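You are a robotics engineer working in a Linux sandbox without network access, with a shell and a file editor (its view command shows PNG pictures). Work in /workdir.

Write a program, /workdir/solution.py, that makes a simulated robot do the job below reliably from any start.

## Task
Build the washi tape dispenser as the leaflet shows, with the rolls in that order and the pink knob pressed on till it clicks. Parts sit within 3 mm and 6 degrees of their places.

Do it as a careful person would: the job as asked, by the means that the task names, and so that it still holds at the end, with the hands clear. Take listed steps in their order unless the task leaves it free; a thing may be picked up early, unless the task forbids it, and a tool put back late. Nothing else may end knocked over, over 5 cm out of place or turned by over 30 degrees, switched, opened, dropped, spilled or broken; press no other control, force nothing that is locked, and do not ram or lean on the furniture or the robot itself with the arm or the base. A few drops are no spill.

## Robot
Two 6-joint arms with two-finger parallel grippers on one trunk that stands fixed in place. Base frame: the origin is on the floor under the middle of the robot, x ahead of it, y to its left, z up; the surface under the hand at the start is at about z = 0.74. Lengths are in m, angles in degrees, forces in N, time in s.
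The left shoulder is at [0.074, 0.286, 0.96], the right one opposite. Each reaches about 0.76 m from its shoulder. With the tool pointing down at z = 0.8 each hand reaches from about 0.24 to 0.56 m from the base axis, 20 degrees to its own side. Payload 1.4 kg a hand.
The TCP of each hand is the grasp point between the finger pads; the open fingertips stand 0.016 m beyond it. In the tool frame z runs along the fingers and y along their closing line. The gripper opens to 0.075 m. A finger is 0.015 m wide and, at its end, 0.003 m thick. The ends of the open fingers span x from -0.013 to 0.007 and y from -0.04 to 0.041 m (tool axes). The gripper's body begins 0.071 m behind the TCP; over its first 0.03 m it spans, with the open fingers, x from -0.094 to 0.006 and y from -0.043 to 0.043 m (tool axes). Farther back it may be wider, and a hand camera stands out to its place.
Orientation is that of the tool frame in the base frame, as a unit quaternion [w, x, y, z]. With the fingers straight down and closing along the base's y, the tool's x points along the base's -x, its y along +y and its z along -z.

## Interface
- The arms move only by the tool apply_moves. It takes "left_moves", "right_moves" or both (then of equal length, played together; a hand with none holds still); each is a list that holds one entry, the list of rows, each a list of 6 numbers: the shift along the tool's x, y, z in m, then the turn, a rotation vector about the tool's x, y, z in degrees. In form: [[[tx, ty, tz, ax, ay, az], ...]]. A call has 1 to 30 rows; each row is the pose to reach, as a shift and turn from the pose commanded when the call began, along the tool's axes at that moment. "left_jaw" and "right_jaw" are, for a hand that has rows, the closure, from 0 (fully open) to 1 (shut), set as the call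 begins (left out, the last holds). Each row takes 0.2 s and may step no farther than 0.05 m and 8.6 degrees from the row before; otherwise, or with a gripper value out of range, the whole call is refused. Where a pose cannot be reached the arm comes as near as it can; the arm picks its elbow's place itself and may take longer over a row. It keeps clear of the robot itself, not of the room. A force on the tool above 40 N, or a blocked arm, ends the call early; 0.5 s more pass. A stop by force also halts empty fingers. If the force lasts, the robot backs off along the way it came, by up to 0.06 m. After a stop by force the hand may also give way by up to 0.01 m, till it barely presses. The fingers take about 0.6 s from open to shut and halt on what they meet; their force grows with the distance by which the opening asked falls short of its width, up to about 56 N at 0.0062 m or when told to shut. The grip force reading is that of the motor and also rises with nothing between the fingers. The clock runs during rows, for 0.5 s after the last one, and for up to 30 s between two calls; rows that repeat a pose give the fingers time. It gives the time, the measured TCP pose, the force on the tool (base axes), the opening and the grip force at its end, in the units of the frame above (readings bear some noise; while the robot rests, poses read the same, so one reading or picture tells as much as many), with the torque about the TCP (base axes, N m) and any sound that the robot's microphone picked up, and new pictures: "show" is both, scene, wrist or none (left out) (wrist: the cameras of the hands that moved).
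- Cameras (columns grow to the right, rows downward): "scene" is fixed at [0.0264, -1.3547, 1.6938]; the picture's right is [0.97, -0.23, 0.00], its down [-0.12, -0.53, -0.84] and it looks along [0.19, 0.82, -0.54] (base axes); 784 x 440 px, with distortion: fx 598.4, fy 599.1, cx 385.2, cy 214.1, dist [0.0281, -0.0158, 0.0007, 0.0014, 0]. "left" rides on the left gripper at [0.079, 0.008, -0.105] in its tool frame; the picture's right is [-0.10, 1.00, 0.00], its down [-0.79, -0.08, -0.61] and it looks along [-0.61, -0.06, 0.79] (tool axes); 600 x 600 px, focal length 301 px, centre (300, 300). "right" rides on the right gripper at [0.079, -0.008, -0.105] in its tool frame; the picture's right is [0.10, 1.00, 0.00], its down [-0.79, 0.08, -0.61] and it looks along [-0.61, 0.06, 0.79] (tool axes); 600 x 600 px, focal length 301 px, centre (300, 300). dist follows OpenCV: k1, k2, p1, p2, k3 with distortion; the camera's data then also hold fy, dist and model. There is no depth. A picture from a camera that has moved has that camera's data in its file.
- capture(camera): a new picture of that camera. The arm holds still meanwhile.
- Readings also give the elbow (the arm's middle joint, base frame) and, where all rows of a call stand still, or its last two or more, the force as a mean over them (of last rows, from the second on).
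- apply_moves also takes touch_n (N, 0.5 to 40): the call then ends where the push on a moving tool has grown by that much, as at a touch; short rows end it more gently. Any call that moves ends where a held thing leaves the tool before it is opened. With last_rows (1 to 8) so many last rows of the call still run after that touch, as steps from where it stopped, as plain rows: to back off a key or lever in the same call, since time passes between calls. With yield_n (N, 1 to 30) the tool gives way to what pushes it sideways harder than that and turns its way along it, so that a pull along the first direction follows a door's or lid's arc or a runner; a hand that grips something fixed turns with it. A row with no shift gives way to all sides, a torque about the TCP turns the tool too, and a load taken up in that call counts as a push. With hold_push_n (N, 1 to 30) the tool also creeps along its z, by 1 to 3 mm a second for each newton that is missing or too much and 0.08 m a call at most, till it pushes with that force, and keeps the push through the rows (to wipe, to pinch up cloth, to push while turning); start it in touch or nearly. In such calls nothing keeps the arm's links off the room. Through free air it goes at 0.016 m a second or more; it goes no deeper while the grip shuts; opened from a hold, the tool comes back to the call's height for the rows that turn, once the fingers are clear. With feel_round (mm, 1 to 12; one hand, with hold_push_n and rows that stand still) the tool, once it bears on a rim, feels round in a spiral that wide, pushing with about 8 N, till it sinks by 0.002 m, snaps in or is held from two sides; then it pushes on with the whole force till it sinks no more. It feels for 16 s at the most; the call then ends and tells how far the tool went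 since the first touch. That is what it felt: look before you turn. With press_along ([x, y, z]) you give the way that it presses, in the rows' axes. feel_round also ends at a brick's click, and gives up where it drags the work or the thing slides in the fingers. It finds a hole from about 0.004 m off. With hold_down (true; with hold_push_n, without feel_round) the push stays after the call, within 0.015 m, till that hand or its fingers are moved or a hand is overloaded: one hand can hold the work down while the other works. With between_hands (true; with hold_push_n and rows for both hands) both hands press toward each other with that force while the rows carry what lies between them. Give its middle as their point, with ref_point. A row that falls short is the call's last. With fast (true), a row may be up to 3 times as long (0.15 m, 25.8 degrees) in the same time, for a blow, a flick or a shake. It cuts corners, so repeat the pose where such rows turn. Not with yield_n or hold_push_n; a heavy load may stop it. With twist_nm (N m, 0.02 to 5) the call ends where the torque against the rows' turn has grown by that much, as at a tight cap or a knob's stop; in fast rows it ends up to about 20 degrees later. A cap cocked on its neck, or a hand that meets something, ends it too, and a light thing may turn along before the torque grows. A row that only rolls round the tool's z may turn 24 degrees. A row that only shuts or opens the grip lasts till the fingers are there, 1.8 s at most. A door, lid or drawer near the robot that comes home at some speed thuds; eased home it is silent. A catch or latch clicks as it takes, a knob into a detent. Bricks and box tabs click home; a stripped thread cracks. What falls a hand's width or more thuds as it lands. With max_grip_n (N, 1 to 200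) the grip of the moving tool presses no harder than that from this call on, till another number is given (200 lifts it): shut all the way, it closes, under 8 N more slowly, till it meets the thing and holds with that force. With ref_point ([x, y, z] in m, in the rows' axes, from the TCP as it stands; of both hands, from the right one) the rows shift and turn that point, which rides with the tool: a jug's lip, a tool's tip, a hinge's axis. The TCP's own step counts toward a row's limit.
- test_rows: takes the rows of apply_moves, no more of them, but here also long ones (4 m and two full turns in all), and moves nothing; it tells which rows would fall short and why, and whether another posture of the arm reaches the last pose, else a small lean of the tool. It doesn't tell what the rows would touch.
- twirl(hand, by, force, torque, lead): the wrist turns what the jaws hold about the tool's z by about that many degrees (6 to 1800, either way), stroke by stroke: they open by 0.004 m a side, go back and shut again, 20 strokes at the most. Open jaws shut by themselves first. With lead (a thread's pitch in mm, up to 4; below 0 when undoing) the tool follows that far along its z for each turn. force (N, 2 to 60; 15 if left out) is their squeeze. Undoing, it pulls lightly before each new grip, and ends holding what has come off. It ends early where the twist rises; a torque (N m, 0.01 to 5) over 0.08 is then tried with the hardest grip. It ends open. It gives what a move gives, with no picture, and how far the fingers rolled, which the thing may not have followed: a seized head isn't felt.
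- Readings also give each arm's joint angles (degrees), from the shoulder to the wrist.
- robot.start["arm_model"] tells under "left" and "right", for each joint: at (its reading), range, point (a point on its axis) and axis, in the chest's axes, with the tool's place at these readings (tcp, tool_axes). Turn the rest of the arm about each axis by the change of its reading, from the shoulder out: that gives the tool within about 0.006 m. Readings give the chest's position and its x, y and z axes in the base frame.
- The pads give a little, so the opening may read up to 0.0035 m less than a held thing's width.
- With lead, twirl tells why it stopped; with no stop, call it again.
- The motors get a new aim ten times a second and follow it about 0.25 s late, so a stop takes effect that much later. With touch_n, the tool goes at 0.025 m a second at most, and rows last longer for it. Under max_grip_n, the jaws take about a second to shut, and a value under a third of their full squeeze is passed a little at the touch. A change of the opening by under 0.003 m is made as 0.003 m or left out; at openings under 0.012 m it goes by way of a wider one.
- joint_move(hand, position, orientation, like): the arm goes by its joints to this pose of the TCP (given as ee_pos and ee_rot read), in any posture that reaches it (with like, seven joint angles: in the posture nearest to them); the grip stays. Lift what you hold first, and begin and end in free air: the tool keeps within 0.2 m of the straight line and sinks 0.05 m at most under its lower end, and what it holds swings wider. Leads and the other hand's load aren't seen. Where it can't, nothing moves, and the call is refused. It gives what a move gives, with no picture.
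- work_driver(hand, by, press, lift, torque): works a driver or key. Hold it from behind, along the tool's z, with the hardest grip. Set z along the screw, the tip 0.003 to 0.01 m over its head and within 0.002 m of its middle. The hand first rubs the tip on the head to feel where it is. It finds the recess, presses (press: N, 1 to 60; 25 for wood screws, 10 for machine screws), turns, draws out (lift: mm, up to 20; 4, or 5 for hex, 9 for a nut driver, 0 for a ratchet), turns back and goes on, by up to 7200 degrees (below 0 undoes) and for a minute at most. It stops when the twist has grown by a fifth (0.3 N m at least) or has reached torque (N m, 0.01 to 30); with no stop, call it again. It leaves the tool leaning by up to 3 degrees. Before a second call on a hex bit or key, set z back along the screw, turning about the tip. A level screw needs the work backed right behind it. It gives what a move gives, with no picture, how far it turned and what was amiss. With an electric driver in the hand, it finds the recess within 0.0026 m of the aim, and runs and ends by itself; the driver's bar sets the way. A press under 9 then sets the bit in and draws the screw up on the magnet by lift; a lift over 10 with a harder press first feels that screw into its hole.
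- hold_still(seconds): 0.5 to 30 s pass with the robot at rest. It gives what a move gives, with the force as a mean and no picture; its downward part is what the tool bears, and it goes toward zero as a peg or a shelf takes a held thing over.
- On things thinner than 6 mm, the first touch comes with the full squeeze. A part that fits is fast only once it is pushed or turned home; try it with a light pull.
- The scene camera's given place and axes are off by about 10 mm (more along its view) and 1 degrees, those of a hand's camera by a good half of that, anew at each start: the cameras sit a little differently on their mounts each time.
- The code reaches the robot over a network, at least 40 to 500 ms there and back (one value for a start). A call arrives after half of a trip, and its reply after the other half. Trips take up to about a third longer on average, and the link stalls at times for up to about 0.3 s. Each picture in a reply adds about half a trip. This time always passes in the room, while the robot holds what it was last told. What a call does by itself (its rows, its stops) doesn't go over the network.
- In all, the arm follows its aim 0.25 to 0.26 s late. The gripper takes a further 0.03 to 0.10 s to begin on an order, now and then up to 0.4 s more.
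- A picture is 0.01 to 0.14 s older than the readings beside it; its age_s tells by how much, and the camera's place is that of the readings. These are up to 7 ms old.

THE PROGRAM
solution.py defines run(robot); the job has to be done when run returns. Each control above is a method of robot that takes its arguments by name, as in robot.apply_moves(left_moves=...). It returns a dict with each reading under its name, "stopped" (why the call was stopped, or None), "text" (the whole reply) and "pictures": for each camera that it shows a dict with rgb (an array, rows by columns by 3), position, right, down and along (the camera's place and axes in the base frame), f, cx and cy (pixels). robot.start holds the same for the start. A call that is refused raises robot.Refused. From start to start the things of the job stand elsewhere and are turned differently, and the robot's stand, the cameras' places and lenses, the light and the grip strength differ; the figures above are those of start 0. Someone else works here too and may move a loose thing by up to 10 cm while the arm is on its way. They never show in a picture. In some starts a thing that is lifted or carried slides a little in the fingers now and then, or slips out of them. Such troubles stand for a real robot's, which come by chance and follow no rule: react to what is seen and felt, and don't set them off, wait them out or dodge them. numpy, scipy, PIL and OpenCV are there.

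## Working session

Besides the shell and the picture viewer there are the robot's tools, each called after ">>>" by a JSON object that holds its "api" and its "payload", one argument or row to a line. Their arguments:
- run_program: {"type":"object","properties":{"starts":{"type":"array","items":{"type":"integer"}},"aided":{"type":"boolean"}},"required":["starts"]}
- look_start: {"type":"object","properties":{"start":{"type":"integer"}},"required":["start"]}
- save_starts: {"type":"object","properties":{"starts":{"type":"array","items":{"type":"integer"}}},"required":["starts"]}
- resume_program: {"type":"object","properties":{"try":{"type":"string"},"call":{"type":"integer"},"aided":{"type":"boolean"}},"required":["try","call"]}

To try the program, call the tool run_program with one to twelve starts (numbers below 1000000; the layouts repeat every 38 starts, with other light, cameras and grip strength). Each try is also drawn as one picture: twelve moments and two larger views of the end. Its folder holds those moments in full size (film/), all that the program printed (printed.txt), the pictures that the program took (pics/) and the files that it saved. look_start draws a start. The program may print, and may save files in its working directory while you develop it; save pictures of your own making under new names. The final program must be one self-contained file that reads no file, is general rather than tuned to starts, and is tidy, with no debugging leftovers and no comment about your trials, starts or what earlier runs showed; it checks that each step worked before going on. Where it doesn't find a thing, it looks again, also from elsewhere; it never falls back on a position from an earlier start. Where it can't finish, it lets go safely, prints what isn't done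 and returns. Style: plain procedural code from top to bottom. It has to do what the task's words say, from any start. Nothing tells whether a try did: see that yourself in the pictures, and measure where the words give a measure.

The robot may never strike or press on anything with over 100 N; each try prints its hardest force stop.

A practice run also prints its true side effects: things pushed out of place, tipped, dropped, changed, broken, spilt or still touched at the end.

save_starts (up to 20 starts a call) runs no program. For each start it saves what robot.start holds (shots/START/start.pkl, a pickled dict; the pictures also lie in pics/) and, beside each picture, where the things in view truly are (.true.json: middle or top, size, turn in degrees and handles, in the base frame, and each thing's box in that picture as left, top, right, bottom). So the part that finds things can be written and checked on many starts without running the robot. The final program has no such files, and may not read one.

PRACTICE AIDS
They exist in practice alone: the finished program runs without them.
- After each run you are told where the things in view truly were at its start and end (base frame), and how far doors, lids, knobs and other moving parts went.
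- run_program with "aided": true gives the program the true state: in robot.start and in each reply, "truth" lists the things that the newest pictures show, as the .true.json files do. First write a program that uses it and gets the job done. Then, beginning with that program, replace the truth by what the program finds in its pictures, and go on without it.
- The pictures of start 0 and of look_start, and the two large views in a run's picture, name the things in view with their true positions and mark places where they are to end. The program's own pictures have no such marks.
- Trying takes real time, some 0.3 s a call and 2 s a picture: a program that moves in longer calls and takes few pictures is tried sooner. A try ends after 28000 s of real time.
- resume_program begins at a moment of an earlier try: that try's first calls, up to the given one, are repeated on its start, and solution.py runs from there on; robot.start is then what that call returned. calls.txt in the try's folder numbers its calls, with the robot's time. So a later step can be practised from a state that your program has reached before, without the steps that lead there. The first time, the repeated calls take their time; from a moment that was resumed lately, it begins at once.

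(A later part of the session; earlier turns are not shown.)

```bash
cd /workdir && sed -n 1,520p src/h_hands.py
```

```text
# ---------------------------------------------------------------- picking and placing

SEARCH = np.array([(0, 0), (0, 1), (0, 0), (0, -1), (1.5, 0.5), (-1.5, 0.5), (0, 2.5), (0, 0), (2.5, 1), (-2.5, 1),
                   (0, -2.5), (0, 4), (2, 3), (-2, 3), (2, -2), (-2, -2)]) * MM
PINCH = 8  # N
KNOB_WAY = ((19, 6, 12), (14, 6, 12), (5, 6, 12), (4, -6, 12), (2, -3, 0), (1, 0, 0))  # mm out, mm up and degrees of tilt


def close_views(robot, hand, point, count):
    """Views of a point from unlike sides, each with the point clear of the fingers."""
    turns = products(rz(np.arange(-80, 81, 20)), ry(-np.arange(-30, 61, 10)) @ DOWN)
    tools = shift(*point) @ products(turns, shift(z=[-0.13, -0.2]))
    q = angles_for(hand, tools)
    able = (leeway(hand, q) > 4) & (tools[:, 2, 3] > BOARD_TOP + 0.11)
    if able.any():
        able[able] = arm_clearance(hand, q[able], arms[hand]["width"], obstacles(hand), load_of(hand)) > 0.02
    tools, cost = tools[able], (0.3 * reach_cost(hand, tools, UP) + 3 * tools[:, 2, 2] + 8 * distance(tools, shift(*point)))[able]
    views = []
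    for _ in range(count if able.any() else 0):
        target = tools[cost.argmin()]
        cost = cost + 3 * np.exp(-distance(tools @ arms[hand]["mount"], target @ arms[hand]["mount"]) / 0.08)
        views.append(look_from(robot, hand, target))
    return [view for view in views if view is not None]


def nearest_hands(T):
    return sorted(HANDS, key=lambda hand: (held_by(hand) is not None, -SIDE[hand] * (T - where("base"))[1, 3]))


def agreed(views, name, T):
    """A pose near T that suits several views, and how sure that is."""
    for view in views + views[:1]:
        fitted, sureness = measure(view, name, T, (6, 6, 6, 8, 8, 8), search=True)
        T = fitted if sureness > 0.3 else T
    return np.mean(sorted(measure(view, name, T, (1.5, 1.5, 1.5, 1, 1, 1))[1] for view in views)[-2:]), T


def pin_down(robot, hand, name, T):
    """Looks closely around the pose T for a part, however it lies. Returns those views; its pose is noted if it shows."""
    what = things[name]["kind"]
    views = close_views(robot, hand, np.r_[T[:2, 3], BOARD_TOP], 3)
    best_sureness = 0.55
    for stage in range(3 if len(views) > 1 else 0):
        if stage == 0:
            candidates = [T, where("base") @ GOALS[name]]
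        else:
            rests, heights = (what["rests"], [0]) if stage == 1 else (what["rests"] + what["leans"], [0, 0.016, 0.03, 0.055])
            candidates = [U for _, U in sightings(views, name, rests, heights)[:8]]
        for sureness, U in [agreed(views, name, U) for U in candidates]:
            log("agreed", name, stage, sureness, dp(U))
            if sureness > best_sureness:
                best_sureness, things[name]["pose"] = sureness, U
        if best_sureness > 0.75:
            break
    return views


def find(robot, name):
    """Searches for a part that is not where it was: near that place first, then all over the table."""
    thing = things[name]
    for hand in nearest_hands(thing["last"]):
        park(robot, OTHER[hand])
        set_jaw(robot, hand, FULL_OPENING)
        views = pin_down(robot, hand, name, thing["last"])
        if thing["pose"] is None:
            views += overviews(robot, hand)
            for _, T in sightings(views, name, thing["kind"]["rests"] + thing["kind"]["leans"])[:2]:
                if thing["pose"] is None:
                    pin_down(robot, hand, name, T)
        if thing["pose"] is not None:
            return
    raise Failed(f"the {name} is not in sight")


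def assembly():
    """The names and solids of the base and of the cheeks in it."""
    cheeks = [name for name in ("left cheek", "right cheek") if things[name]["on"] == "base"]
    return ["base"] + cheeks, BASE["solids"] + [moved(body, GOALS[name][:3, 3]) for name in cheeks for body in CHEEK["solids"]]


def see_base(view):
    """Measures where the base stands, by its own edges and those of the cheeks in it."""
    names, solids = assembly()
    others = surroundings(view, *names)
    T, share = fit(view, solids, where("base"), others, (3, 3, 2, 1, 1, 1.5), reaches=(10, 5, 3))
    log("base", share, dp(inv(where("base")) @ T))
    if share < 0.78:
        far, far_share = fit(view, solids, where("base"), others, (8, 8, 3, 1, 1, 4), reaches=(26, 18, 10, 5, 3))
        log("base wide", far_share, dp(inv(where("base")) @ far))
        if far_share > share + 0.05:
            T, share = far, far_share
    things["base"]["seen"] = share > 0.45
    if not things["base"]["seen"]:
        raise Failed("the base is not where it was")
    record("base", T)


def find_base_again(robot):
    """Searches for the base around its last place."""
    names, solids = assembly()
    last, steps = where("base"), np.arange(-0.11, 0.111, 0.003)
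    candidates = products(shift(*np.meshgrid(steps, steps)).reshape(-1, 4, 4) @ last, rz(np.arange(-30, 31, 3)))
    for hand in nearest_hands(last):
        park(robot, OTHER[hand])
        for view in close_views(robot, hand, last[:3, 3], 3):
            record("base", last)
            record("base", best_of(view, solids, last, candidates, surroundings(view, *names)))
            try:
                return see_base(view)
            except Failed:
                record("base", last)
    raise Failed("the base is not in sight")


def see_grip(view, name, least_share=0.6):
    """Measures how a part sits in the fingers; False if that does not show. A large slip has to suit the picture better."""
    hand, solids, others, end_on = view["hand"], things[name]["kind"]["solids"], surroundings(view, name), name == "dowel"
    T, share = fit(view, solids, where(name), others, (1.5, 0.7, 1.5, 1, 3, 1), tool(hand), (4, 3), end_on=end_on)
    log("grip", name, share, dp(inv(tool(hand)) @ T @ inv(things[name]["pose"])))
    if share < 0.9:
        slipped, wide_share = fit(view, solids, where(name), others, (6, 0.7, 6, 1, 12, 1), tool(hand), (22, 16, 10, 5, 3), end_on=end_on)
        log("grip wide", name, wide_share, dp(inv(tool(hand)) @ slipped @ inv(things[name]["pose"])))
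        if wide_share > max(share + 0.08, 0.5 + 0.02 * distance(slipped, where(name)) / MM):
            T, share = slipped, wide_share
    if share > least_share:
        record(name, T, hand)
    return share > least_share


def inspect(robot, hand, name, near):
    """Like see_grip, with the part first held before the bare board, close to the pose near."""
    arm, grip, scene = arms[hand], things[name]["pose"], obstacles(hand)
    steps = np.arange(-0.12, 0.121, 0.03)
    tools = products(shift(*np.meshgrid(steps, steps, (0, 0.03))).reshape(-1, 4, 4) @ near @ inv(grip), ry([0, 12]))
    tools = tools[leeway(hand, angles_for(hand, tools)) > 1]
    tools = tools[arm_clearance(hand, angles_for(hand, tools), arm["width"], scene, load_of(hand)) > 0.012]
    margin = 0.02 * np.c_[np.cos(np.arange(60)), np.sin(np.arange(60)), np.zeros(60)]
    sights = carry(inv(arm["mount"]) @ grip, things[name]["kind"]["inner"][:60]) + margin
    sights /= np.linalg.norm(sights, axis=1, keepdims=True)
    merits = []
    for T in tools:
        camera = T @ arm["mount"]
        bare = abs(cast(scene[2:], camera[:3, 3], sights @ camera[:3, :3].T)[1] - np.log(SLATE)).max(1) < 0.01
        merits.append(bare.mean() - np.linalg.norm(unpose(inv(T @ grip) @ near) * [1.2, 1.2, 1.2, 0.3, 0.3, 0.3]))
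    if merits:
        travel(robot, hand, tools[np.argmax(merits)])
    return see_grip(snap(robot, hand), name)


def measure_loose(view, name):
    """Like measure, for a part on the table. If it is not plain to see at its place, the ground around is searched."""
    expected, spread, steps, end_on = where(name), (5, 5, 1.5, 4, 4, 5), np.arange(-24, 25, 2) * MM, name == "dowel"
    T, sureness = measure(view, name, expected, spread, search=True, end_on=end_on)
    if sureness < 0.7 and not end_on:
        around = products(shift(*np.meshgrid(steps, steps)), about(shift(*expected[:3, 3]), rz([-6, -3, 0, 3, 6])) @ expected)
        start = best_of(view, things[name]["kind"]["solids"], expected, around, surroundings(view, name))
        far, far_sureness = measure(view, name, start, spread, end_on=end_on)
        if far_sureness > sureness + 0.1:
            return far, far_sureness
    return T, sureness


def look_before_grasp(robot, hand, name, hold):
    """Brings the open fingers over a part and measures where it is."""
    set_jaw(robot, hand, hold["opening"])
    planned = where(name)
    for _ in range(3):
        expected = where(name)
        travel(robot, hand, shift(*hold["retreat"]) @ expected @ hold["tool"])
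        view = snap(robot, hand)
        T, sureness = measure_loose(view, name)
        if sureness < 0.5:
            lose(name)
            raise Failed(f"the {name} is not where it was")
        record(name, T)
        other_way = turned_round(view, name, T)
        if other_way is not None:
            record(name, other_way)
            raise Failed(f"the {name} lies the other way round")
        if distance(T, planned) > 0.02:
            raise Failed(f"the {name} has moved")
        if distance(T, expected) < 5 * MM:
            return


def pick(robot, hand, name, hold):
    park(robot, OTHER[hand])
    things[name]["tried"].append((hand, hold["key"]))
    look_before_grasp(robot, hand, name, hold)
    target = where(name) @ hold["tool"]
    slide(robot, hand, target, pace=0.2)
    settle(robot, hand, target, 1.6 * MM, 2)
    log("at grasp", dp(inv(target) @ tool(hand)))
    if distance(target, tool(hand)) > 7 * MM:
        raise Failed(f"the fingers do not get round the {name}")
    set_jaw(robot, hand, 0, things[name]["kind"]["squeeze"])
    width = arms[hand]["width"]
    log("width", width / MM, hold["width"] / MM)
    least, most = (hold["width"] - 8 * MM, hold["opening"] - 2 * MM) if "aligned" in hold else (hold["width"] - 5 * MM, hold["width"] + 3 * MM)
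    if not least < width < most:
        lose(name)
        raise Failed(f"the fingers missed the {name}")
    x, _, z, _, pitch, _ = unpose(inv(tool(hand)) @ target)
    things[name].update(on=hand, width=min(width, hold["width"]), pose=pose([x, 0, z, 0, pitch, 0]) @ inv(hold["tool"]))
    draw_off(robot, hand)
    slide(robot, hand, shift(*hold["retreat"]) @ tool(hand))
    if "aligned" in hold and arms[hand]["width"] < hold["width"] + 2 * MM:
        things[name]["pose"] = pose([x, 0, z, 0, pitch, 0]) @ inv(hold["aligned"])


def offset(name):
    """How far a part is from its goal, along the base's axes."""
    return (inv(where("base")) @ where(name) - GOALS[name])[:3, 3]


def draw_off(robot, hand):
    """If the hand has the dowel or the knob part of the way on, it draws it off along the axle."""
    name = held_by(hand)
    if name in ("dowel", "knob"):
        x, y, z = offset(name)
        out = things[name]["kind"]["approach"][1]
        if np.hypot(x, z) < 0.015 and -0.3 < y / out < 0.97:
            slide(robot, hand, shift(*where("base")[:3, :3] @ [0, out - y, 0]) @ tool(hand), pace=0.2)


def present_hold(hand):
    return dict(tool=inv(things[held_by(hand)]["pose"]), width=arms[hand]["width"])


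def carrying_pose(hand, name, T, approach, play):
    """The part's pose, alike to T by symmetry, at which the hand that has it is most at ease."""
    return best_hold(hand, name, T, present_hold(hand), approach, play) @ things[name]["pose"]


def bring_to(robot, hand, name, T, move=slide, **options):
    return move(robot, hand, T @ inv(things[name]["pose"]), **options)


def let_go(robot, hand, name, play, on=None):
    """Opens the fingers by some play and lifts the hand away."""
    record(name, where(name), on)
    set_jaw(robot, hand, arms[hand]["width"] + play)
    slide(robot, hand, shift(*way_out(hand, name, tool(hand))) @ tool(hand))


def set_down(robot, hand, name, place):
    T = carrying_pose(hand, name, place, UP, PLAY)
    if T[2, 3] > BOARD_TOP + 0.03:
        inspect(robot, hand, name, shift(z=0.03) @ T)
    bring_to(robot, hand, name, shift(z=0.015) @ T, come_down)
    see_grip(snap(robot, hand), name)
    bring_to(robot, hand, name, shift(z=-MM) @ T, pace=0.12)
    log("set down", dp(inv(shift(*T[:3, 3])) @ where(name) @ inv(T) @ shift(*T[:3, 3])))
    if (where(name) - T)[2, 3] > 8 * MM:
        fixtures.append((BUMP, shift(*T[:2, 3], BOARD_TOP)))
        raise Failed(f"something lies where the {name} was to be set down")
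    let_go(robot, hand, name, PLAY)
    if name == "dowel":
        lose(name)


def lower_and_release(robot, hand):
    """Lowers what the hand holds till it rests on something, and lets go."""
    name = held_by(hand)
    height = carry(where(name), things[name]["kind"]["skin"])[:, 2].min() - BOARD_TOP
    slide(robot, hand, shift(z=-height) @ tool(hand), pace=0.12, touch_n=5)
    take_aim(robot, hand)
    let_go(robot, hand, name, PLAY)
    lose(name)


def put_away(robot, hand):
    name = held_by(hand)
    place = parking_place(hand, name, present_hold(hand))
    if place is None:
        lower_and_release(robot, hand)
    else:
        set_down(robot, hand, name, place)


def pinch_along(robot, name, tools, moves, pinches):
    """Both hands make the same moves from their poses at a part's ends, each move with its share of the pinch."""
    aims = {hand: [] for hand in HANDS}
    for hand, (move, pinch) in product(HANDS, zip(moves, pinches)):
        inward = -outward(name, hand) * pinch
        T = shift(*0.6 * PLAY * inward) @ move @ tools[hand]
        q = angles_for(hand, T)
        aims[hand].append(q + strain(hand, q, T @ shift(z=0.016), PINCH * inward))
    if not send_both(robot, {hand: np.array(aims[hand]) for hand in HANDS}):
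        raise Failed("the hands were stopped")
    log("carry", *[(tool(hand) - moves[-1] @ tools[hand])[:3, 3] / MM for hand in HANDS], arms["left"]["force"])


def lift_by_ends(robot, name):
    """Both hands take a long part between their shut fingertips and lift it away from the trunk."""
    tools = {}
    for hand in HANDS:
        set_jaw(robot, hand, 0, 10)
        travel(robot, hand, shift(*UP) @ end_pose(hand, name))
        T, sureness = measure_loose(snap(robot, hand), name)
        if sureness < 0.5 or distance(T, where(name)) > 0.012:
            lose(name)
            raise Failed(f"the {name} is not where it was")
        tools[hand] = shift(*(T - where(name))[:2, 3]) @ end_pose(hand, name)
    for hand in HANDS:
        slide(robot, hand, tools[hand], pace=0.05)
        log("at end", dp(inv(tools[hand]) @ tool(hand)))
    up, ramp = shift(z=0.015), np.linspace(0, 1, 12)
    pinch_along(robot, name, tools, [shift()] * 12, ramp)
    pinch_along(robot, name, tools, np.concatenate([between(A, B, 7) for A, B in ((shift(), up), (up, up @ HOP), (up @ HOP, HOP))]), [1] * 21)
    pinch_along(robot, name, tools, [HOP] * 12, ramp[::-1])
    record(name, HOP @ where(name))
    lose(name)
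    for hand in HANDS:
        slide(robot, hand, shift(*UP) @ tool(hand))


def entry(name, end, aside):
    """A part's way into its place, in the base's frame: one end of its foot goes in first and finds the end wall."""
    axis, half, foot, depth, tilt = things[name]["kind"]["tenon"]
    along, across = np.eye(3)[axis] * end, np.eye(3)[1 - axis]
    edge = shift(*(half * along + [0, 0, foot]))
    sunk, past = depth - min(2 * half * np.sin(tilt * DEG) + MM, 6 * MM), (1.5, 4.5)[axis]
    stages = np.array([(1, -2.5, depth + 5 * MM), (1, -2.5, sunk), (1, past, sunk - MM), (0.5, 0.7 * past, sunk / 2 - 2.5 * MM), (0, 0, -4 * MM)])
    steps = [stages[0]] + [step for a, b, n in zip(stages, stages[1:], (5, 4, 3, 3)) for step in np.linspace(a, b, n + 1)[1:]]
    return np.array([shift(*(along * inward * MM * bool(tilt) + across * aside + [0, 0, height])) @ GOALS[name] @ edge
                     @ pose(np.r_[0, 0, 0, np.cross([0, 0, 1], along) * lean * tilt * DEG]) @ inv(edge) for lean, inward, height in steps])


def is_seated(name):
    """Whether a part stands in its mortise, pocket or slot."""
    X = inv(where("base")) @ where(name)
    return np.linalg.norm(offset(name)) < 3.5 * MM and abs(X[1, 1]) > 0.988 and (name in ROLLS or X[2, 2] > 0.988)


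def is_down(view, name):
    """Whether a held part has gone into its place: by the readings or, as it may have slid, by the picture."""
    at_goal, as_held = [measure(view, name, T, (1, 1, 1, 2, 2, 2))[1] for T in (where("base") @ GOALS[name], where(name))]
    return offset(name)[2] < (6 if name in ROLLS else 4) * MM or at_goal > max(0.6, as_held + 0.05)


def seat(robot, hand, name):
    """Lowers a part into its mortise, pocket or slot."""
    goal = where("base") @ GOALS[name]
    spin = inv(goal) @ carrying_pose(hand, name, goal, UP, 3 * MM)

    def tools(poses):
        return where("base") @ poses @ spin @ inv(things[name]["pose"])

    end = min((1, -1), key=lambda end: reach_cost(hand, tools(entry(name, end, 0)[0]), UP))
    for k, aside in enumerate(np.array([0, 0, 0.5, -0.5, 0, 1, -1]) * MM):
        if not inspect(robot, hand, name, shift(z=0.012) @ where("base") @ entry(name, end, 0)[0] @ spin) and k > 1:
            raise Failed(f"the {name} does not sit right in the fingers")
        come_down(robot, hand, shift(z=0.008) @ tools(entry(name, end, 0)[0]))
        view = snap(robot, hand)
        see_base(view)
        see_grip(view, name, 0.8)
        way = tools(entry(name, end, aside))
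        follow(robot, hand, angles_for(hand, np.concatenate([way[:1], way])))
        view = snap(robot, hand)
        see_base(view)
        log("down", name, aside / MM, offset(name) / MM, arms[hand]["force"])
        if is_down(view, name):
            break
        slide(robot, hand, shift(z=0.012) @ way[0])
    else:
        raise Failed(f"the {name} does not go in")
    let_go(robot, hand, name, 4 * MM if name in ROLLS else 11 * MM, "base")
    things[name]["pose"] = GOALS[name]
    view = snap(robot, hand)
    see_base(view)
    T, sureness = measure(view, name, where(name), (1, 1, 2, 3, 3, 3))
    log("seated", name, sureness, dp(inv(where(name)) @ T))
    record(name, T)
    if sureness < 0.28 or not is_seated(name):
        lose(name)
        raise Failed(f"the {name} is not in its place")
    things[name].update(on="base", pose=GOALS[name])


def axle_pose(out, x=0.0, z=0.0):
    """The dowel's pose in the base's frame, so far out of its place; its tip is off by x and z at the right cheek."""
    hole = shift(AXLE_X, CHEEK_Y, AXLE_Z)
    return hole @ turn(2, x / (2 * CHEEK_Y)) @ turn(0, -z / (2 * CHEEK_Y)) @ inv(hole) @ shift(y=out) @ GOALS["dowel"]


def peg_shows(view):
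    """Whether the dowel's peg stands well out of the right cheek: it is a brighter red than what lies on both sides of it."""
    cheek, sureness = measure(view, "right cheek", where("right cheek"), (0.5, 4, 0.7, 7, 0.7, 1), search=True)
    X = inv(view["camera"]) @ cheek
    x, _, z = inv(X)[:3, 3]
    spots = np.array([(across + k, y, 4.2) for across in (-8, 0, 8) for k in (-1, 0, 1) for y in (-12, -12.5, -13)]) * MM
    one_side, peg, other_side = sample(view["image"], pixels(view, carry(X @ turn(1, np.arctan2(x, z)), spots)))[:, 0].reshape(3, -1).mean(1)
    log("peg", peg / max(one_side, other_side), (cheek - where("right cheek"))[:3, 3] / MM)
    return sureness > 0.45 and peg > 1.25 * max(one_side, other_side)


def thread(robot, hand, name):
    """Pushes the dowel through the cheeks and rolls. Where it sticks, it is drawn back and aimed a little aside.

    The right cheek gives way to a light push, so the right hand's camera watches the dowel come through it.
    """
    goal = where("base") @ GOALS[name]
    spin = inv(goal) @ carrying_pose(hand, name, goal, DOWEL["approach"], 3 * MM)

    def tool_for(out, x=0.0, z=0.0):
        return where("base") @ (shift(x, 0, z) @ axle_pose(out) if out > 0.13 else axle_pose(out, x, z)) @ spin @ inv(things[name]["pose"])

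    inspect(robot, hand, name, shift(z=0.02) @ where("base") @ axle_pose(0.18) @ spin)
    for out, move in ((0.18, travel), (0.175, slide)):
        move(robot, hand, tool_for(out))
        view = snap(robot, hand)
        see_base(view)
        see_grip(view, name)
    for out in (0.142, 0.11, 0.08, 0.05, 0.026, 0.014):
        for x, z in SEARCH:
            if out > 0.13:
                settle(robot, hand, tool_for(0.162, x, z), MM)
                log("dowel before", dp(inv(where("base") @ GOALS[name] @ spin) @ where(name)))
            slide(robot, hand, tool_for(out, x, z), pace=0.2)
            see_base(snap(robot, hand))
            log("dowel at", out, dp(inv(where("base") @ GOALS[name] @ spin) @ where(name)), arms[hand]["force"])
            if offset(name)[1] < out + 3.5 * MM:
                break
            slide(robot, hand, tool_for(offset(name)[1] + 0.008), pace=0.2)
        else:
            raise Failed("the dowel does not go through")
    beside = where("base") @ shift(0, -0.03, 0.015) @ GOALS["knob"]
    set_jaw(robot, "right", KNOB_GRASPS[5]["width"])
    travel(robot, "right", best_hold("right", "knob", beside, KNOB_GRASPS[5], (0, 0, 0)))
    for k, (x, z) in enumerate(SEARCH):
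        slide(robot, hand, tool_for(-min(k + 1, 6) * MM, x, z + 0.5 * MM), pace=0.2)
        log("dowel at", 0, dp(inv(where("base") @ GOALS[name] @ spin) @ where(name)), arms[hand]["force"])
        if peg_shows(snap(robot, "right")):
            break
        slide(robot, hand, tool_for(0.016), pace=0.2)
        see_base(snap(robot, hand))
    else:
        raise Failed("the dowel does not go through the right cheek")
    let_go(robot, hand, name, 11 * MM, "base")
    things[name]["pose"] = GOALS[name]


def back_dowel(robot):
    """The left hand takes the dowel by its head and holds it home, to bear the push on the knob."""
    holds = [hold for hold in DOWEL["grasps"] if hold["final"]]
    costs, _ = hold_costs("left", dict(DOWEL, grasps=holds), where("dowel")[None], room("dowel"), UP, PLAY)
    hold = holds[np.argmin(costs[0] + [hold["cost"] for hold in holds])]
    set_jaw(robot, "left", hold["width"] + PLAY)
    travel(robot, "left", shift(*UP) @ best_hold("left", "dowel", where("dowel"), hold))
    view = snap(robot, "left")
    see_base(view)
    T, sureness = measure(view, "dowel", where("dowel"), (0.7, 5, 0.7, 0.5, 0.1, 0.5), search=True)
    out = max(0, (T - where("dowel"))[1, 3]) * (sureness > 0.4)
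    home = best_hold("left", "dowel", where("dowel"), hold)
    slide(robot, "left", shift(y=out) @ home)
    settle(robot, "left", shift(y=out) @ home, MM)
    set_jaw(robot, "left", 0, DOWEL["squeeze"])
    if abs(arms["left"]["width"] - hold["width"]) > 4 * MM:
        raise Failed("the fingers missed the dowel's head")
    if out > 2 * MM:
        slide(robot, "left", home, pace=0.1)


def push_together(robot, rests, force):
    """From their aims at rest, both hands push toward each other along the dowel. False if they were stopped."""
    T = where("dowel")
    aims = {hand: rests[hand] + strain(hand, arms[hand]["q"], T, T[:3, :3] @ [0, -SIDE[hand], -0.1] * force) for hand in HANDS}
    steps = min(28, 3 + int(max(abs(aims[hand] - arms[hand]["aim"]).max() for hand in HANDS) / DEG))
    shares = np.minimum(np.arange(1, steps + 3) / steps, 1)[:, None]
    return send_both(robot, {hand: arm["aim"] + shares * (aims[hand] - arm["aim"]) for hand, arm in arms.items()})


def press(robot, hand, name):
    """Brings the knob onto the dowel's peg and presses it on till it clicks.

    Tilted, the knob wipes down over the peg's tip till the tip drops into its hole. Then it is set straight.
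    """
    goal = where("base") @ GOALS[name]
    spin = inv(goal) @ carrying_pose(hand, name, goal, KNOB["approach"], 3 * MM)
    mouth = GOALS[name] @ shift(y=8.75 * MM)

    def tool_for(x, out, z, tilt):
        return where("base") @ shift(x * MM, -out * MM, z * MM) @ about(mouth, rx(-tilt)) @ GOALS[name] @ spin @ inv(things[name]["pose"])

    inspect(robot, hand, name, shift(0, -0.03, 0.02) @ goal @ spin)
    come_down(robot, hand, tool_for(0, 27, 0, 0))
    back_dowel(robot)
    backing = tool("left")
    sounds.clear()
    for k, aside in enumerate((0, 0, -2, 2, -3.5, 3.5)):
        slide(robot, hand, tool_for(0, 24, 0, 0), pace=0.3)
        view = snap(robot, hand)
        see_base(view)
        if not peg_shows(view) and k > 0:
            record("dowel", where("dowel"), "left")
            raise Failed("the dowel is not home")
        if not see_grip(view, name, 0.55) and k > 0:
            raise Failed("the knob has turned in the fingers")
        way = angles_for(hand, np.array([tool_for(aside, *stage) for stage in KNOB_WAY]))
        follow(robot, hand, way[:2], pace=0.3)
        follow(robot, hand, way[2:], pace=0.05)
        _, y, z = offset(name)
        log("peck", aside, offset(name) / MM, (tool("left") - backing)[1, 3] / MM)
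        if np.hypot(min(0, y - (tool("left") - backing)[1, 3]), 1.5 * z) < 6.2 * MM:
            rests = {side: arms[side]["aim"] for side in HANDS}
            for force in range(8, 33, 4):
                if not push_together(robot, rests, force) or clicked():
                    break
                log("push", force, offset(name) / MM, arms["left"]["force"], arms["right"]["force"])
            push_together(robot, rests, 0)
        if clicked():
            break
    else:
        raise Failed("the knob does not click on")
    let_go(robot, hand, name, PLAY, "base")
    things[name]["pose"] = GOALS[name]
    lift_clear(robot, "left")
```

```bash
cd /workdir && sed -n 520,620p src/h_hands.py; cat src/g_plan.py
```

```text
    lift_clear(robot, "left")


def clicked():
    return any("snap" in sound or "click" in sound for sound in sounds)


# ---------------------------------------------------------------- the job

def lift_clear(robot, hand):
    """Raises a hand that is down among the things or close to the trunk. Fingers shut on what they do not carry open first."""
    arm = arms[hand]
    take_aim(robot, hand)
    cramped = arm_clearance(hand, arm["q"], arm["width"], fixtures[:1]) < 0.01
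    if cramped or tool(hand)[2, 3] < BOARD_TOP + 0.09:
        if arm["squeeze"] > 3 and not held_by(hand):
            set_jaw(robot, hand, arm["width"] + 8 * MM)
        draw_off(robot, hand)
        for way in (shift(0.03 * cramped, 0, 0.035) @ tool(hand), tool(hand) @ shift(z=-0.035)):
            if leeway(hand, angles_for(hand, way)) > -2:
                return slide(robot, hand, way)


def recover(robot):
    """After a failed step: frees the hands and makes sure of the base."""
    for hand in sorted(HANDS, key=lambda hand: held_by(hand) is None):
        lift_clear(robot, hand)
    if not things["base"]["seen"]:
        find_base_again(robot)
    for hand in HANDS:
        if held_by(hand):
            park(robot, OTHER[hand])
            put_away(robot, hand)


def advance(robot, name):
    """Takes a part, or an earlier one that has left its place, to its place or a step nearer to it."""
    name = next(key for key in GOALS if key == name or things[key]["on"] != "base")
    lost = [key for key in GOALS if things[key]["pose"] is None]
    part = (lost or in_the_way(name) or [name])[0]
    if lost:
        find(robot, part)
        if "tenon" in things[part]["kind"] and is_seated(part):
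            things[part].update(on="base", pose=GOALS[part])
        return
    chosen = plan(part) or leaning_plan(part)
    if chosen is None:
        if part == "bar":
            return lift_by_ends(robot, part)
        lose(part)
        raise Failed(f"the {part} is out of reach")
    hand, hold, stop = chosen
    pick(robot, hand, part, hold)
    if part != name or "aligned" in hold:
        put_away(robot, hand)
    elif stop is not None:
        set_down(robot, hand, part, stop)
    else:
        {"dowel": thread, "knob": press}.get(name, seat)(robot, hand, name)


def install(robot, name):
    trouble = None
    for _ in range(32):
        try:
            if trouble:
                recover(robot)
            trouble = None
            if things[name]["on"] != "base":
                advance(robot, name)
        except (Failed, robot.Refused) as why:
            log("FAILED", why)
            trouble = why
        if things[name]["on"] == "base" and not trouble:
            return dump_state()
    raise Failed(trouble or f"the {name} does not get to its place")


def withdraw(robot):
    """Sets down what the hands still hold and parks them."""
    for step in (lift_clear, put_away, put_away, lower_and_release, park):
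        for hand in HANDS:
            try:
                if step in (lift_clear, park) or held_by(hand):
                    step(robot, hand)
            except (Failed, robot.Refused) as why:
                log("FAILED", why)
                continue


def run(robot):
    begin(robot)
    try:
        survey(robot)
        dump_state()
        for name in GOALS:
            install(robot, name)
    except (Failed, robot.Refused) as why:
        log("GAVE UP", why)
        print(f"Stopped, as {why}. Not in place:", ", ".join(name for name in GOALS if things[name]["on"] != "base"))
    withdraw(robot)


# ---------------------------------------------------------------- choosing grasps

PLAY, RELAY_COST = 14 * MM, 2.5
HOP = shift(0.04, 0, BOARD_THICKNESS)  # from the table's edge onto the board


def reach_cost(hand, tools, approach):
    """Grows as the arm nears its limits at these tool poses or at the start of their approach; inf beyond them."""
    ends = np.array([tools, shift(*approach) @ tools])
    q = angles_for(hand, ends)
    spare = leeway(hand, q).min(0)
    cost = 4 * np.exp(-np.maximum(spare, 0) / 7) + 0.15 * ((q[0] / [2, 9, 9, 2, 1, 2]) ** 2).sum(-1)
    return np.where((spare > 0) & (tools[..., 2, 2] < -0.2), cost, np.inf)


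def hold_costs(hand, what, poses, scene, approach, play, least_gap=0.0):
    """For each pose of a part and each of its grasps: the cost of holding it so, and the tool's pose.

    The fingers need play beyond the part's width.
    """
    costs, chosen = [], []
    for hold in what["grasps"]:
        tools = poses[:, None] @ what["symmetries"] @ hold["tool"]
        cost = reach_cost(hand, tools, approach)
        order = np.argsort(cost, 1)[:, :8 if len(poses) == 1 else 3]
        tools, cost = np.take_along_axis(tools, order[..., None, None], 1), np.take_along_axis(cost, order, 1)
        able = np.isfinite(cost)
        if able.any():
            gap = arm_clearance(hand, angles_for(hand, tools[able]), min(hold["width"] + play, FULL_OPENING), scene)
            cost[able] += np.where(gap > least_gap, 3 * np.exp(-np.maximum(gap, least_gap) / (3 * MM)), np.inf)
        best = np.arange(len(poses)), cost.argmin(1)
        costs.append(cost[best])
        chosen.append(tools[best])
    return np.stack(costs, 1), np.stack(chosen, 1)


def best_hold(hand, name, T, hold, approach=UP, play=PLAY):
    """The easiest tool pose for this grasp of the part at T, among those that its symmetry allows."""
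    what = dict(things[name]["kind"], grasps=[hold])
    cost, tools = hold_costs(hand, what, T[None], hindrances(name, T), approach, play, -3 * MM)
    if not np.isfinite(cost[0, 0]):
        raise Failed("no room for the hand")
    return tools[0, 0]


def hindrances(name, T):
    """The scene for a hand that holds a part at T; the rolls in the pockets give way to the fingers."""
    among_rolls = name in ROLLS and np.linalg.norm((inv(where("base")) @ T - GOALS[name])[:3, 3]) < 0.01
    return room(name, *[key for key in ROLLS if among_rolls and things[key]["on"] == "base"])


def resting_places(name, way):
    """Poses at which a part may be set down: on the board, with the most room around, and clear of a way at the base."""
    what, scene = things[name]["kind"], room(name)[4:] + [(way, where("base")), (way, shift(z=-0.02) @ where("base"))]
    grid = np.array([(x, y, BOARD_TOP + 0.012) for x in np.arange(0.28, 0.56, 0.015) for y in np.arange(-0.33, 0.34, 0.015)])
    grid = grid[on_board(grid, -0.001) & on_board(grid + [0.04, 0.04, 0]) & on_board(grid - [0.035, 0.04, 0])]
    spots = []
    for spot in grid[np.argsort(0.12 * abs(grid[:, 1]) - clearance(grid, scene, 0.09))]:
        if len(spots) < 8 and all(np.linalg.norm(spot - other) > 0.05 for other in spots):
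            spots.append(spot)
    rests = np.array([rz(yaw) @ rest for rest, yaws in what["stands"] for yaw in yaws])
    places = products(shift(*np.array(spots)[:, :2].T, BOARD_TOP), rests)
    points = carry(places, what["skin"])
    return places[(clearance(points, scene, 0.02).min(1) > 0.012) & on_board(points.reshape(-1, 3)).reshape(len(places), -1).all(1)]


def parking_place(hand, name, hold):
    """Where to leave a part that is held so: lying low and, if that can be, out of the hands' way. None if there is no room."""
    for way in (HAND_ROOM, KNOB_ROOM, []):
        places = resting_places(name, way)
        if len(places):
            costs = hold_costs(hand, dict(things[name]["kind"], grasps=[hold]), places, room(name), UP, PLAY)[0][:, 0]
            if np.isfinite(costs.min()):
                return places[np.argmin(costs + 60 * places[:, 2, 3])]
    return None


def leaning_plan(name):
    """Like plan, for a part that no plain grasp reaches: the fingers may lean sideways or stay higher."""
    what, T, scene = things[name]["kind"], where(name), room(name)[1:]
    least, best = np.inf, None
    for hold in what["grasps"]:
        plain = T @ what["symmetries"] @ hold["tool"]
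        plain = plain[(plain[:, 2, 2] < -0.3) & (abs(plain[:, 2, 1]) < 0.7)]
        tips = shift(*(plain @ shift(z=0.012))[:, :3, 3].T) @ turn(2, np.arctan2(-plain[:, 0, 1], plain[:, 1, 1]))
        leans = (0, 8, 18, 28, 38) if hold["width"] < 0.02 else (0, 8, 14)
        for lean, up, hand in product(leans, (0, 3 * MM, 6 * MM), HANDS) if len(plain) else ():
            opening = hold["width"] + 0.012 * np.tan(lean * DEG) + 9 * MM
            tools = np.concatenate([about(tips, shift(z=up) @ rx(side * lean)) @ plain for side in (1, -1)])
            cost = reach_cost(hand, tools, UP) + lean / 10 + up / (3 * MM) + 1.5 * things[name]["tried"].count((hand, lean))
            cost[hand_clearance(tools, opening, fixtures[:1]) < 0] = np.inf
            able = np.argsort(cost)[:min(12, (cost < least).sum())]
            if len(able):
                gap = arm_clearance(hand, angles_for(hand, tools[able]), opening, scene)
                cost = cost[able] + np.where(gap > -9 * MM, 2 * np.exp(-np.maximum(gap, -9 * MM) / (3 * MM)), np.inf)
                k = able[cost.argmin()]
                if cost.min() < least:
                    least = cost.min()
                    best = hand, dict(hold, tool=inv(T) @ tools[k], aligned=inv(T) @ shift(z=up) @ plain[k % len(plain)],
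                                      opening=opening, retreat=-0.035 * tools[k, :3, 2], key=lean), None
                    log("askew", name, hand, least, hold["width"] / MM, lean, up / MM, gap[cost.argmin()] / MM)
    return best


def outward(name, hand):
    """The direction of this hand's end of a long part."""
    along = where(name)[:3, 1]
    return along * np.sign(along[1]) * SIDE[hand]


def end_pose(hand, name):
    """The easiest pose with the shut fingertips, and nothing else of the hand, just off this hand's end of a long part."""
    what, T, out = things[name]["kind"], where(name), outward(name, hand)
    turns = products(products(rz(np.arange(-120, 121, 10)), ry(np.arange(-40, 41, 5))), rx(np.arange(-40, 41, 5)) @ DOWN)
    tips, flanks = [(carry(turns, np.array(cut) * MM) @ out).min(1) for cut in FINGER_CUTS[:2]]
    tip = np.maximum(T[:3, 3] + out * (what["skin"][:, 1].max() + PLAY) - [0, 0, 3 * MM], [-1, -1, BOARD_TOP - 4 * MM])
    tools = shift(*tip) @ turns[flanks > tips + 4 * MM] @ shift(z=-0.016)
    own_side = ((carry(tools, PALM_SKIN) - T[:3, 3]) @ out).min(1) > 0.028
    cost = reach_cost(hand, tools, UP) + reach_cost(hand, HOP @ tools, UP)
    able = own_side & np.isfinite(cost) & (hand_clearance(tools, 0, fixtures[:1]) > 0.008)
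    for move in (shift(z=6 * MM), HOP @ shift(z=6 * MM)):
        if able.any():
            gap = arm_clearance(hand, angles_for(hand, move @ tools[able]), 0, room(name)[1:])
            cost[able] += np.exp(-np.maximum(gap, -4 * MM) / (3 * MM))
            able[able] = gap > -4 * MM
    log("end pose", hand, able.sum(), cost[able].min(initial=99))
    if not able.any():
        lose(name)
        raise Failed(f"the {name} is out of reach")
    return tools[able][cost[able].argmin()]


def way_out(hand, name, T):
    """How the fingers at T leave a part, and come to it: upward, and backward if the part stands tall or the arm is too short."""
    backs, enough = ([0.035, 0.025, 0.015, 0], 3) if where(name)[2, 3] > BOARD_TOP + 0.055 else ([0, 0.008, 0.015, 0.025], 0)
    ways = UP - np.outer(backs, T[:3, 2])
    return ways[np.minimum(leeway(hand, angles_for(hand, shift(*ways.T) @ T)), enough).argmax()]


def plan(name):
    """The hand and grasp to pick a part with, and where to set it down for a new grasp (None: at its goal), or None."""
    what, goal, scene = things[name]["kind"], where("base") @ GOALS[name], room(name)
    prices = np.array([hold["cost"] for hold in what["grasps"]])
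    picks, tools, onward, stops = {}, {}, {}, {hand: [None] * len(prices) for hand in HANDS}
    for hand in HANDS:
        (picks[hand],), (tools[hand],) = hold_costs(hand, what, where(name)[None], scene, UP, PLAY)
        picks[hand] += [0.7 * things[name]["tried"].count((hand, g)) for g in range(len(prices))]
        onward[hand] = hold_costs(hand, what, goal[None], hindrances(name, goal), what["approach"], 3 * MM)[0][0] + prices
        onward[hand][[hand not in what["hands"] or not hold["final"] for hold in what["grasps"]]] = np.inf
    if all(np.isinf(onward[hand]).all() for hand in HANDS):
        raise Failed(f"the place of the {name} is out of reach")
    direct = min((picks[hand] + onward[hand]).min() for hand in HANDS)
    places = resting_places(name, AXLE_WAY) if direct > RELAY_COST else []
    if len(places):
        there = {hand: hold_costs(hand, what, places, scene, UP, PLAY)[0] for hand in HANDS}
        for _ in range(2):
            remaining = RELAY_COST + np.min([(there[hand] + onward[hand]).min(1) for hand in HANDS], 0)
            for hand in HANDS:
                relayed = there[hand] + remaining[:, None] + prices
                for g in np.flatnonzero(relayed.min(0) < onward[hand]):
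                    onward[hand][g], stops[hand][g] = relayed[:, g].min(), places[relayed[:, g].argmin()]
    hand = min(HANDS, key=lambda hand: (picks[hand] + onward[hand]).min())
    g = (picks[hand] + onward[hand]).argmin()
    log("plan", name, hand, g, picks[hand][g], onward[hand][g], None if stops[hand][g] is None else unpose(stops[hand][g]) / ([MM] * 3 + [DEG] * 3))
    if not np.isfinite(picks[hand][g] + onward[hand][g]):
        return None
    hold, T = what["grasps"][g], tools[hand][g]
    return hand, dict(hold, tool=inv(where(name)) @ T, opening=hold["width"] + PLAY, retreat=way_out(hand, name, T), key=g), stops[hand][g]


def shut_in(name):
    """Whether a loose part near the base will be hard to get at once the parts before it are in place."""
    if distance(where(name), where("base")) > 0.22 or where(name)[0, 3] < where("base")[0, 3]:
        return False
    earlier = list(GOALS)[:list(GOALS).index(name)]
    scenes = room(name), room(name, *earlier) + [(things[key]["kind"]["solids"], where("base") @ GOALS[key]) for key in earlier]
    what = things[name]["kind"]
    now, later = [min((hold_costs(hand, what, where(name)[None], scene, UP, PLAY)[0][0] + [hold["cost"] for hold in what["grasps"]]).min()
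                      for hand in HANDS) for scene in scenes]
    return later >= (1 if name == "bar" else now + 2)


def in_the_way(name):
    """The loose parts to move first: those that would be shut in, and those where the dowel or the knob has to pass."""
    loose = [key for key in GOALS if key != name and things[key]["on"] is None and things[key]["pose"] is not None]
    return [key for key in loose if len(things[key]["tried"]) < 4 and shut_in(key)
            or name in ("dowel", "knob") and clearance(carry(where(key), things[key]["kind"]["skin"]), [(KNOB_ROOM, where("base"))]).min() < 0]
```

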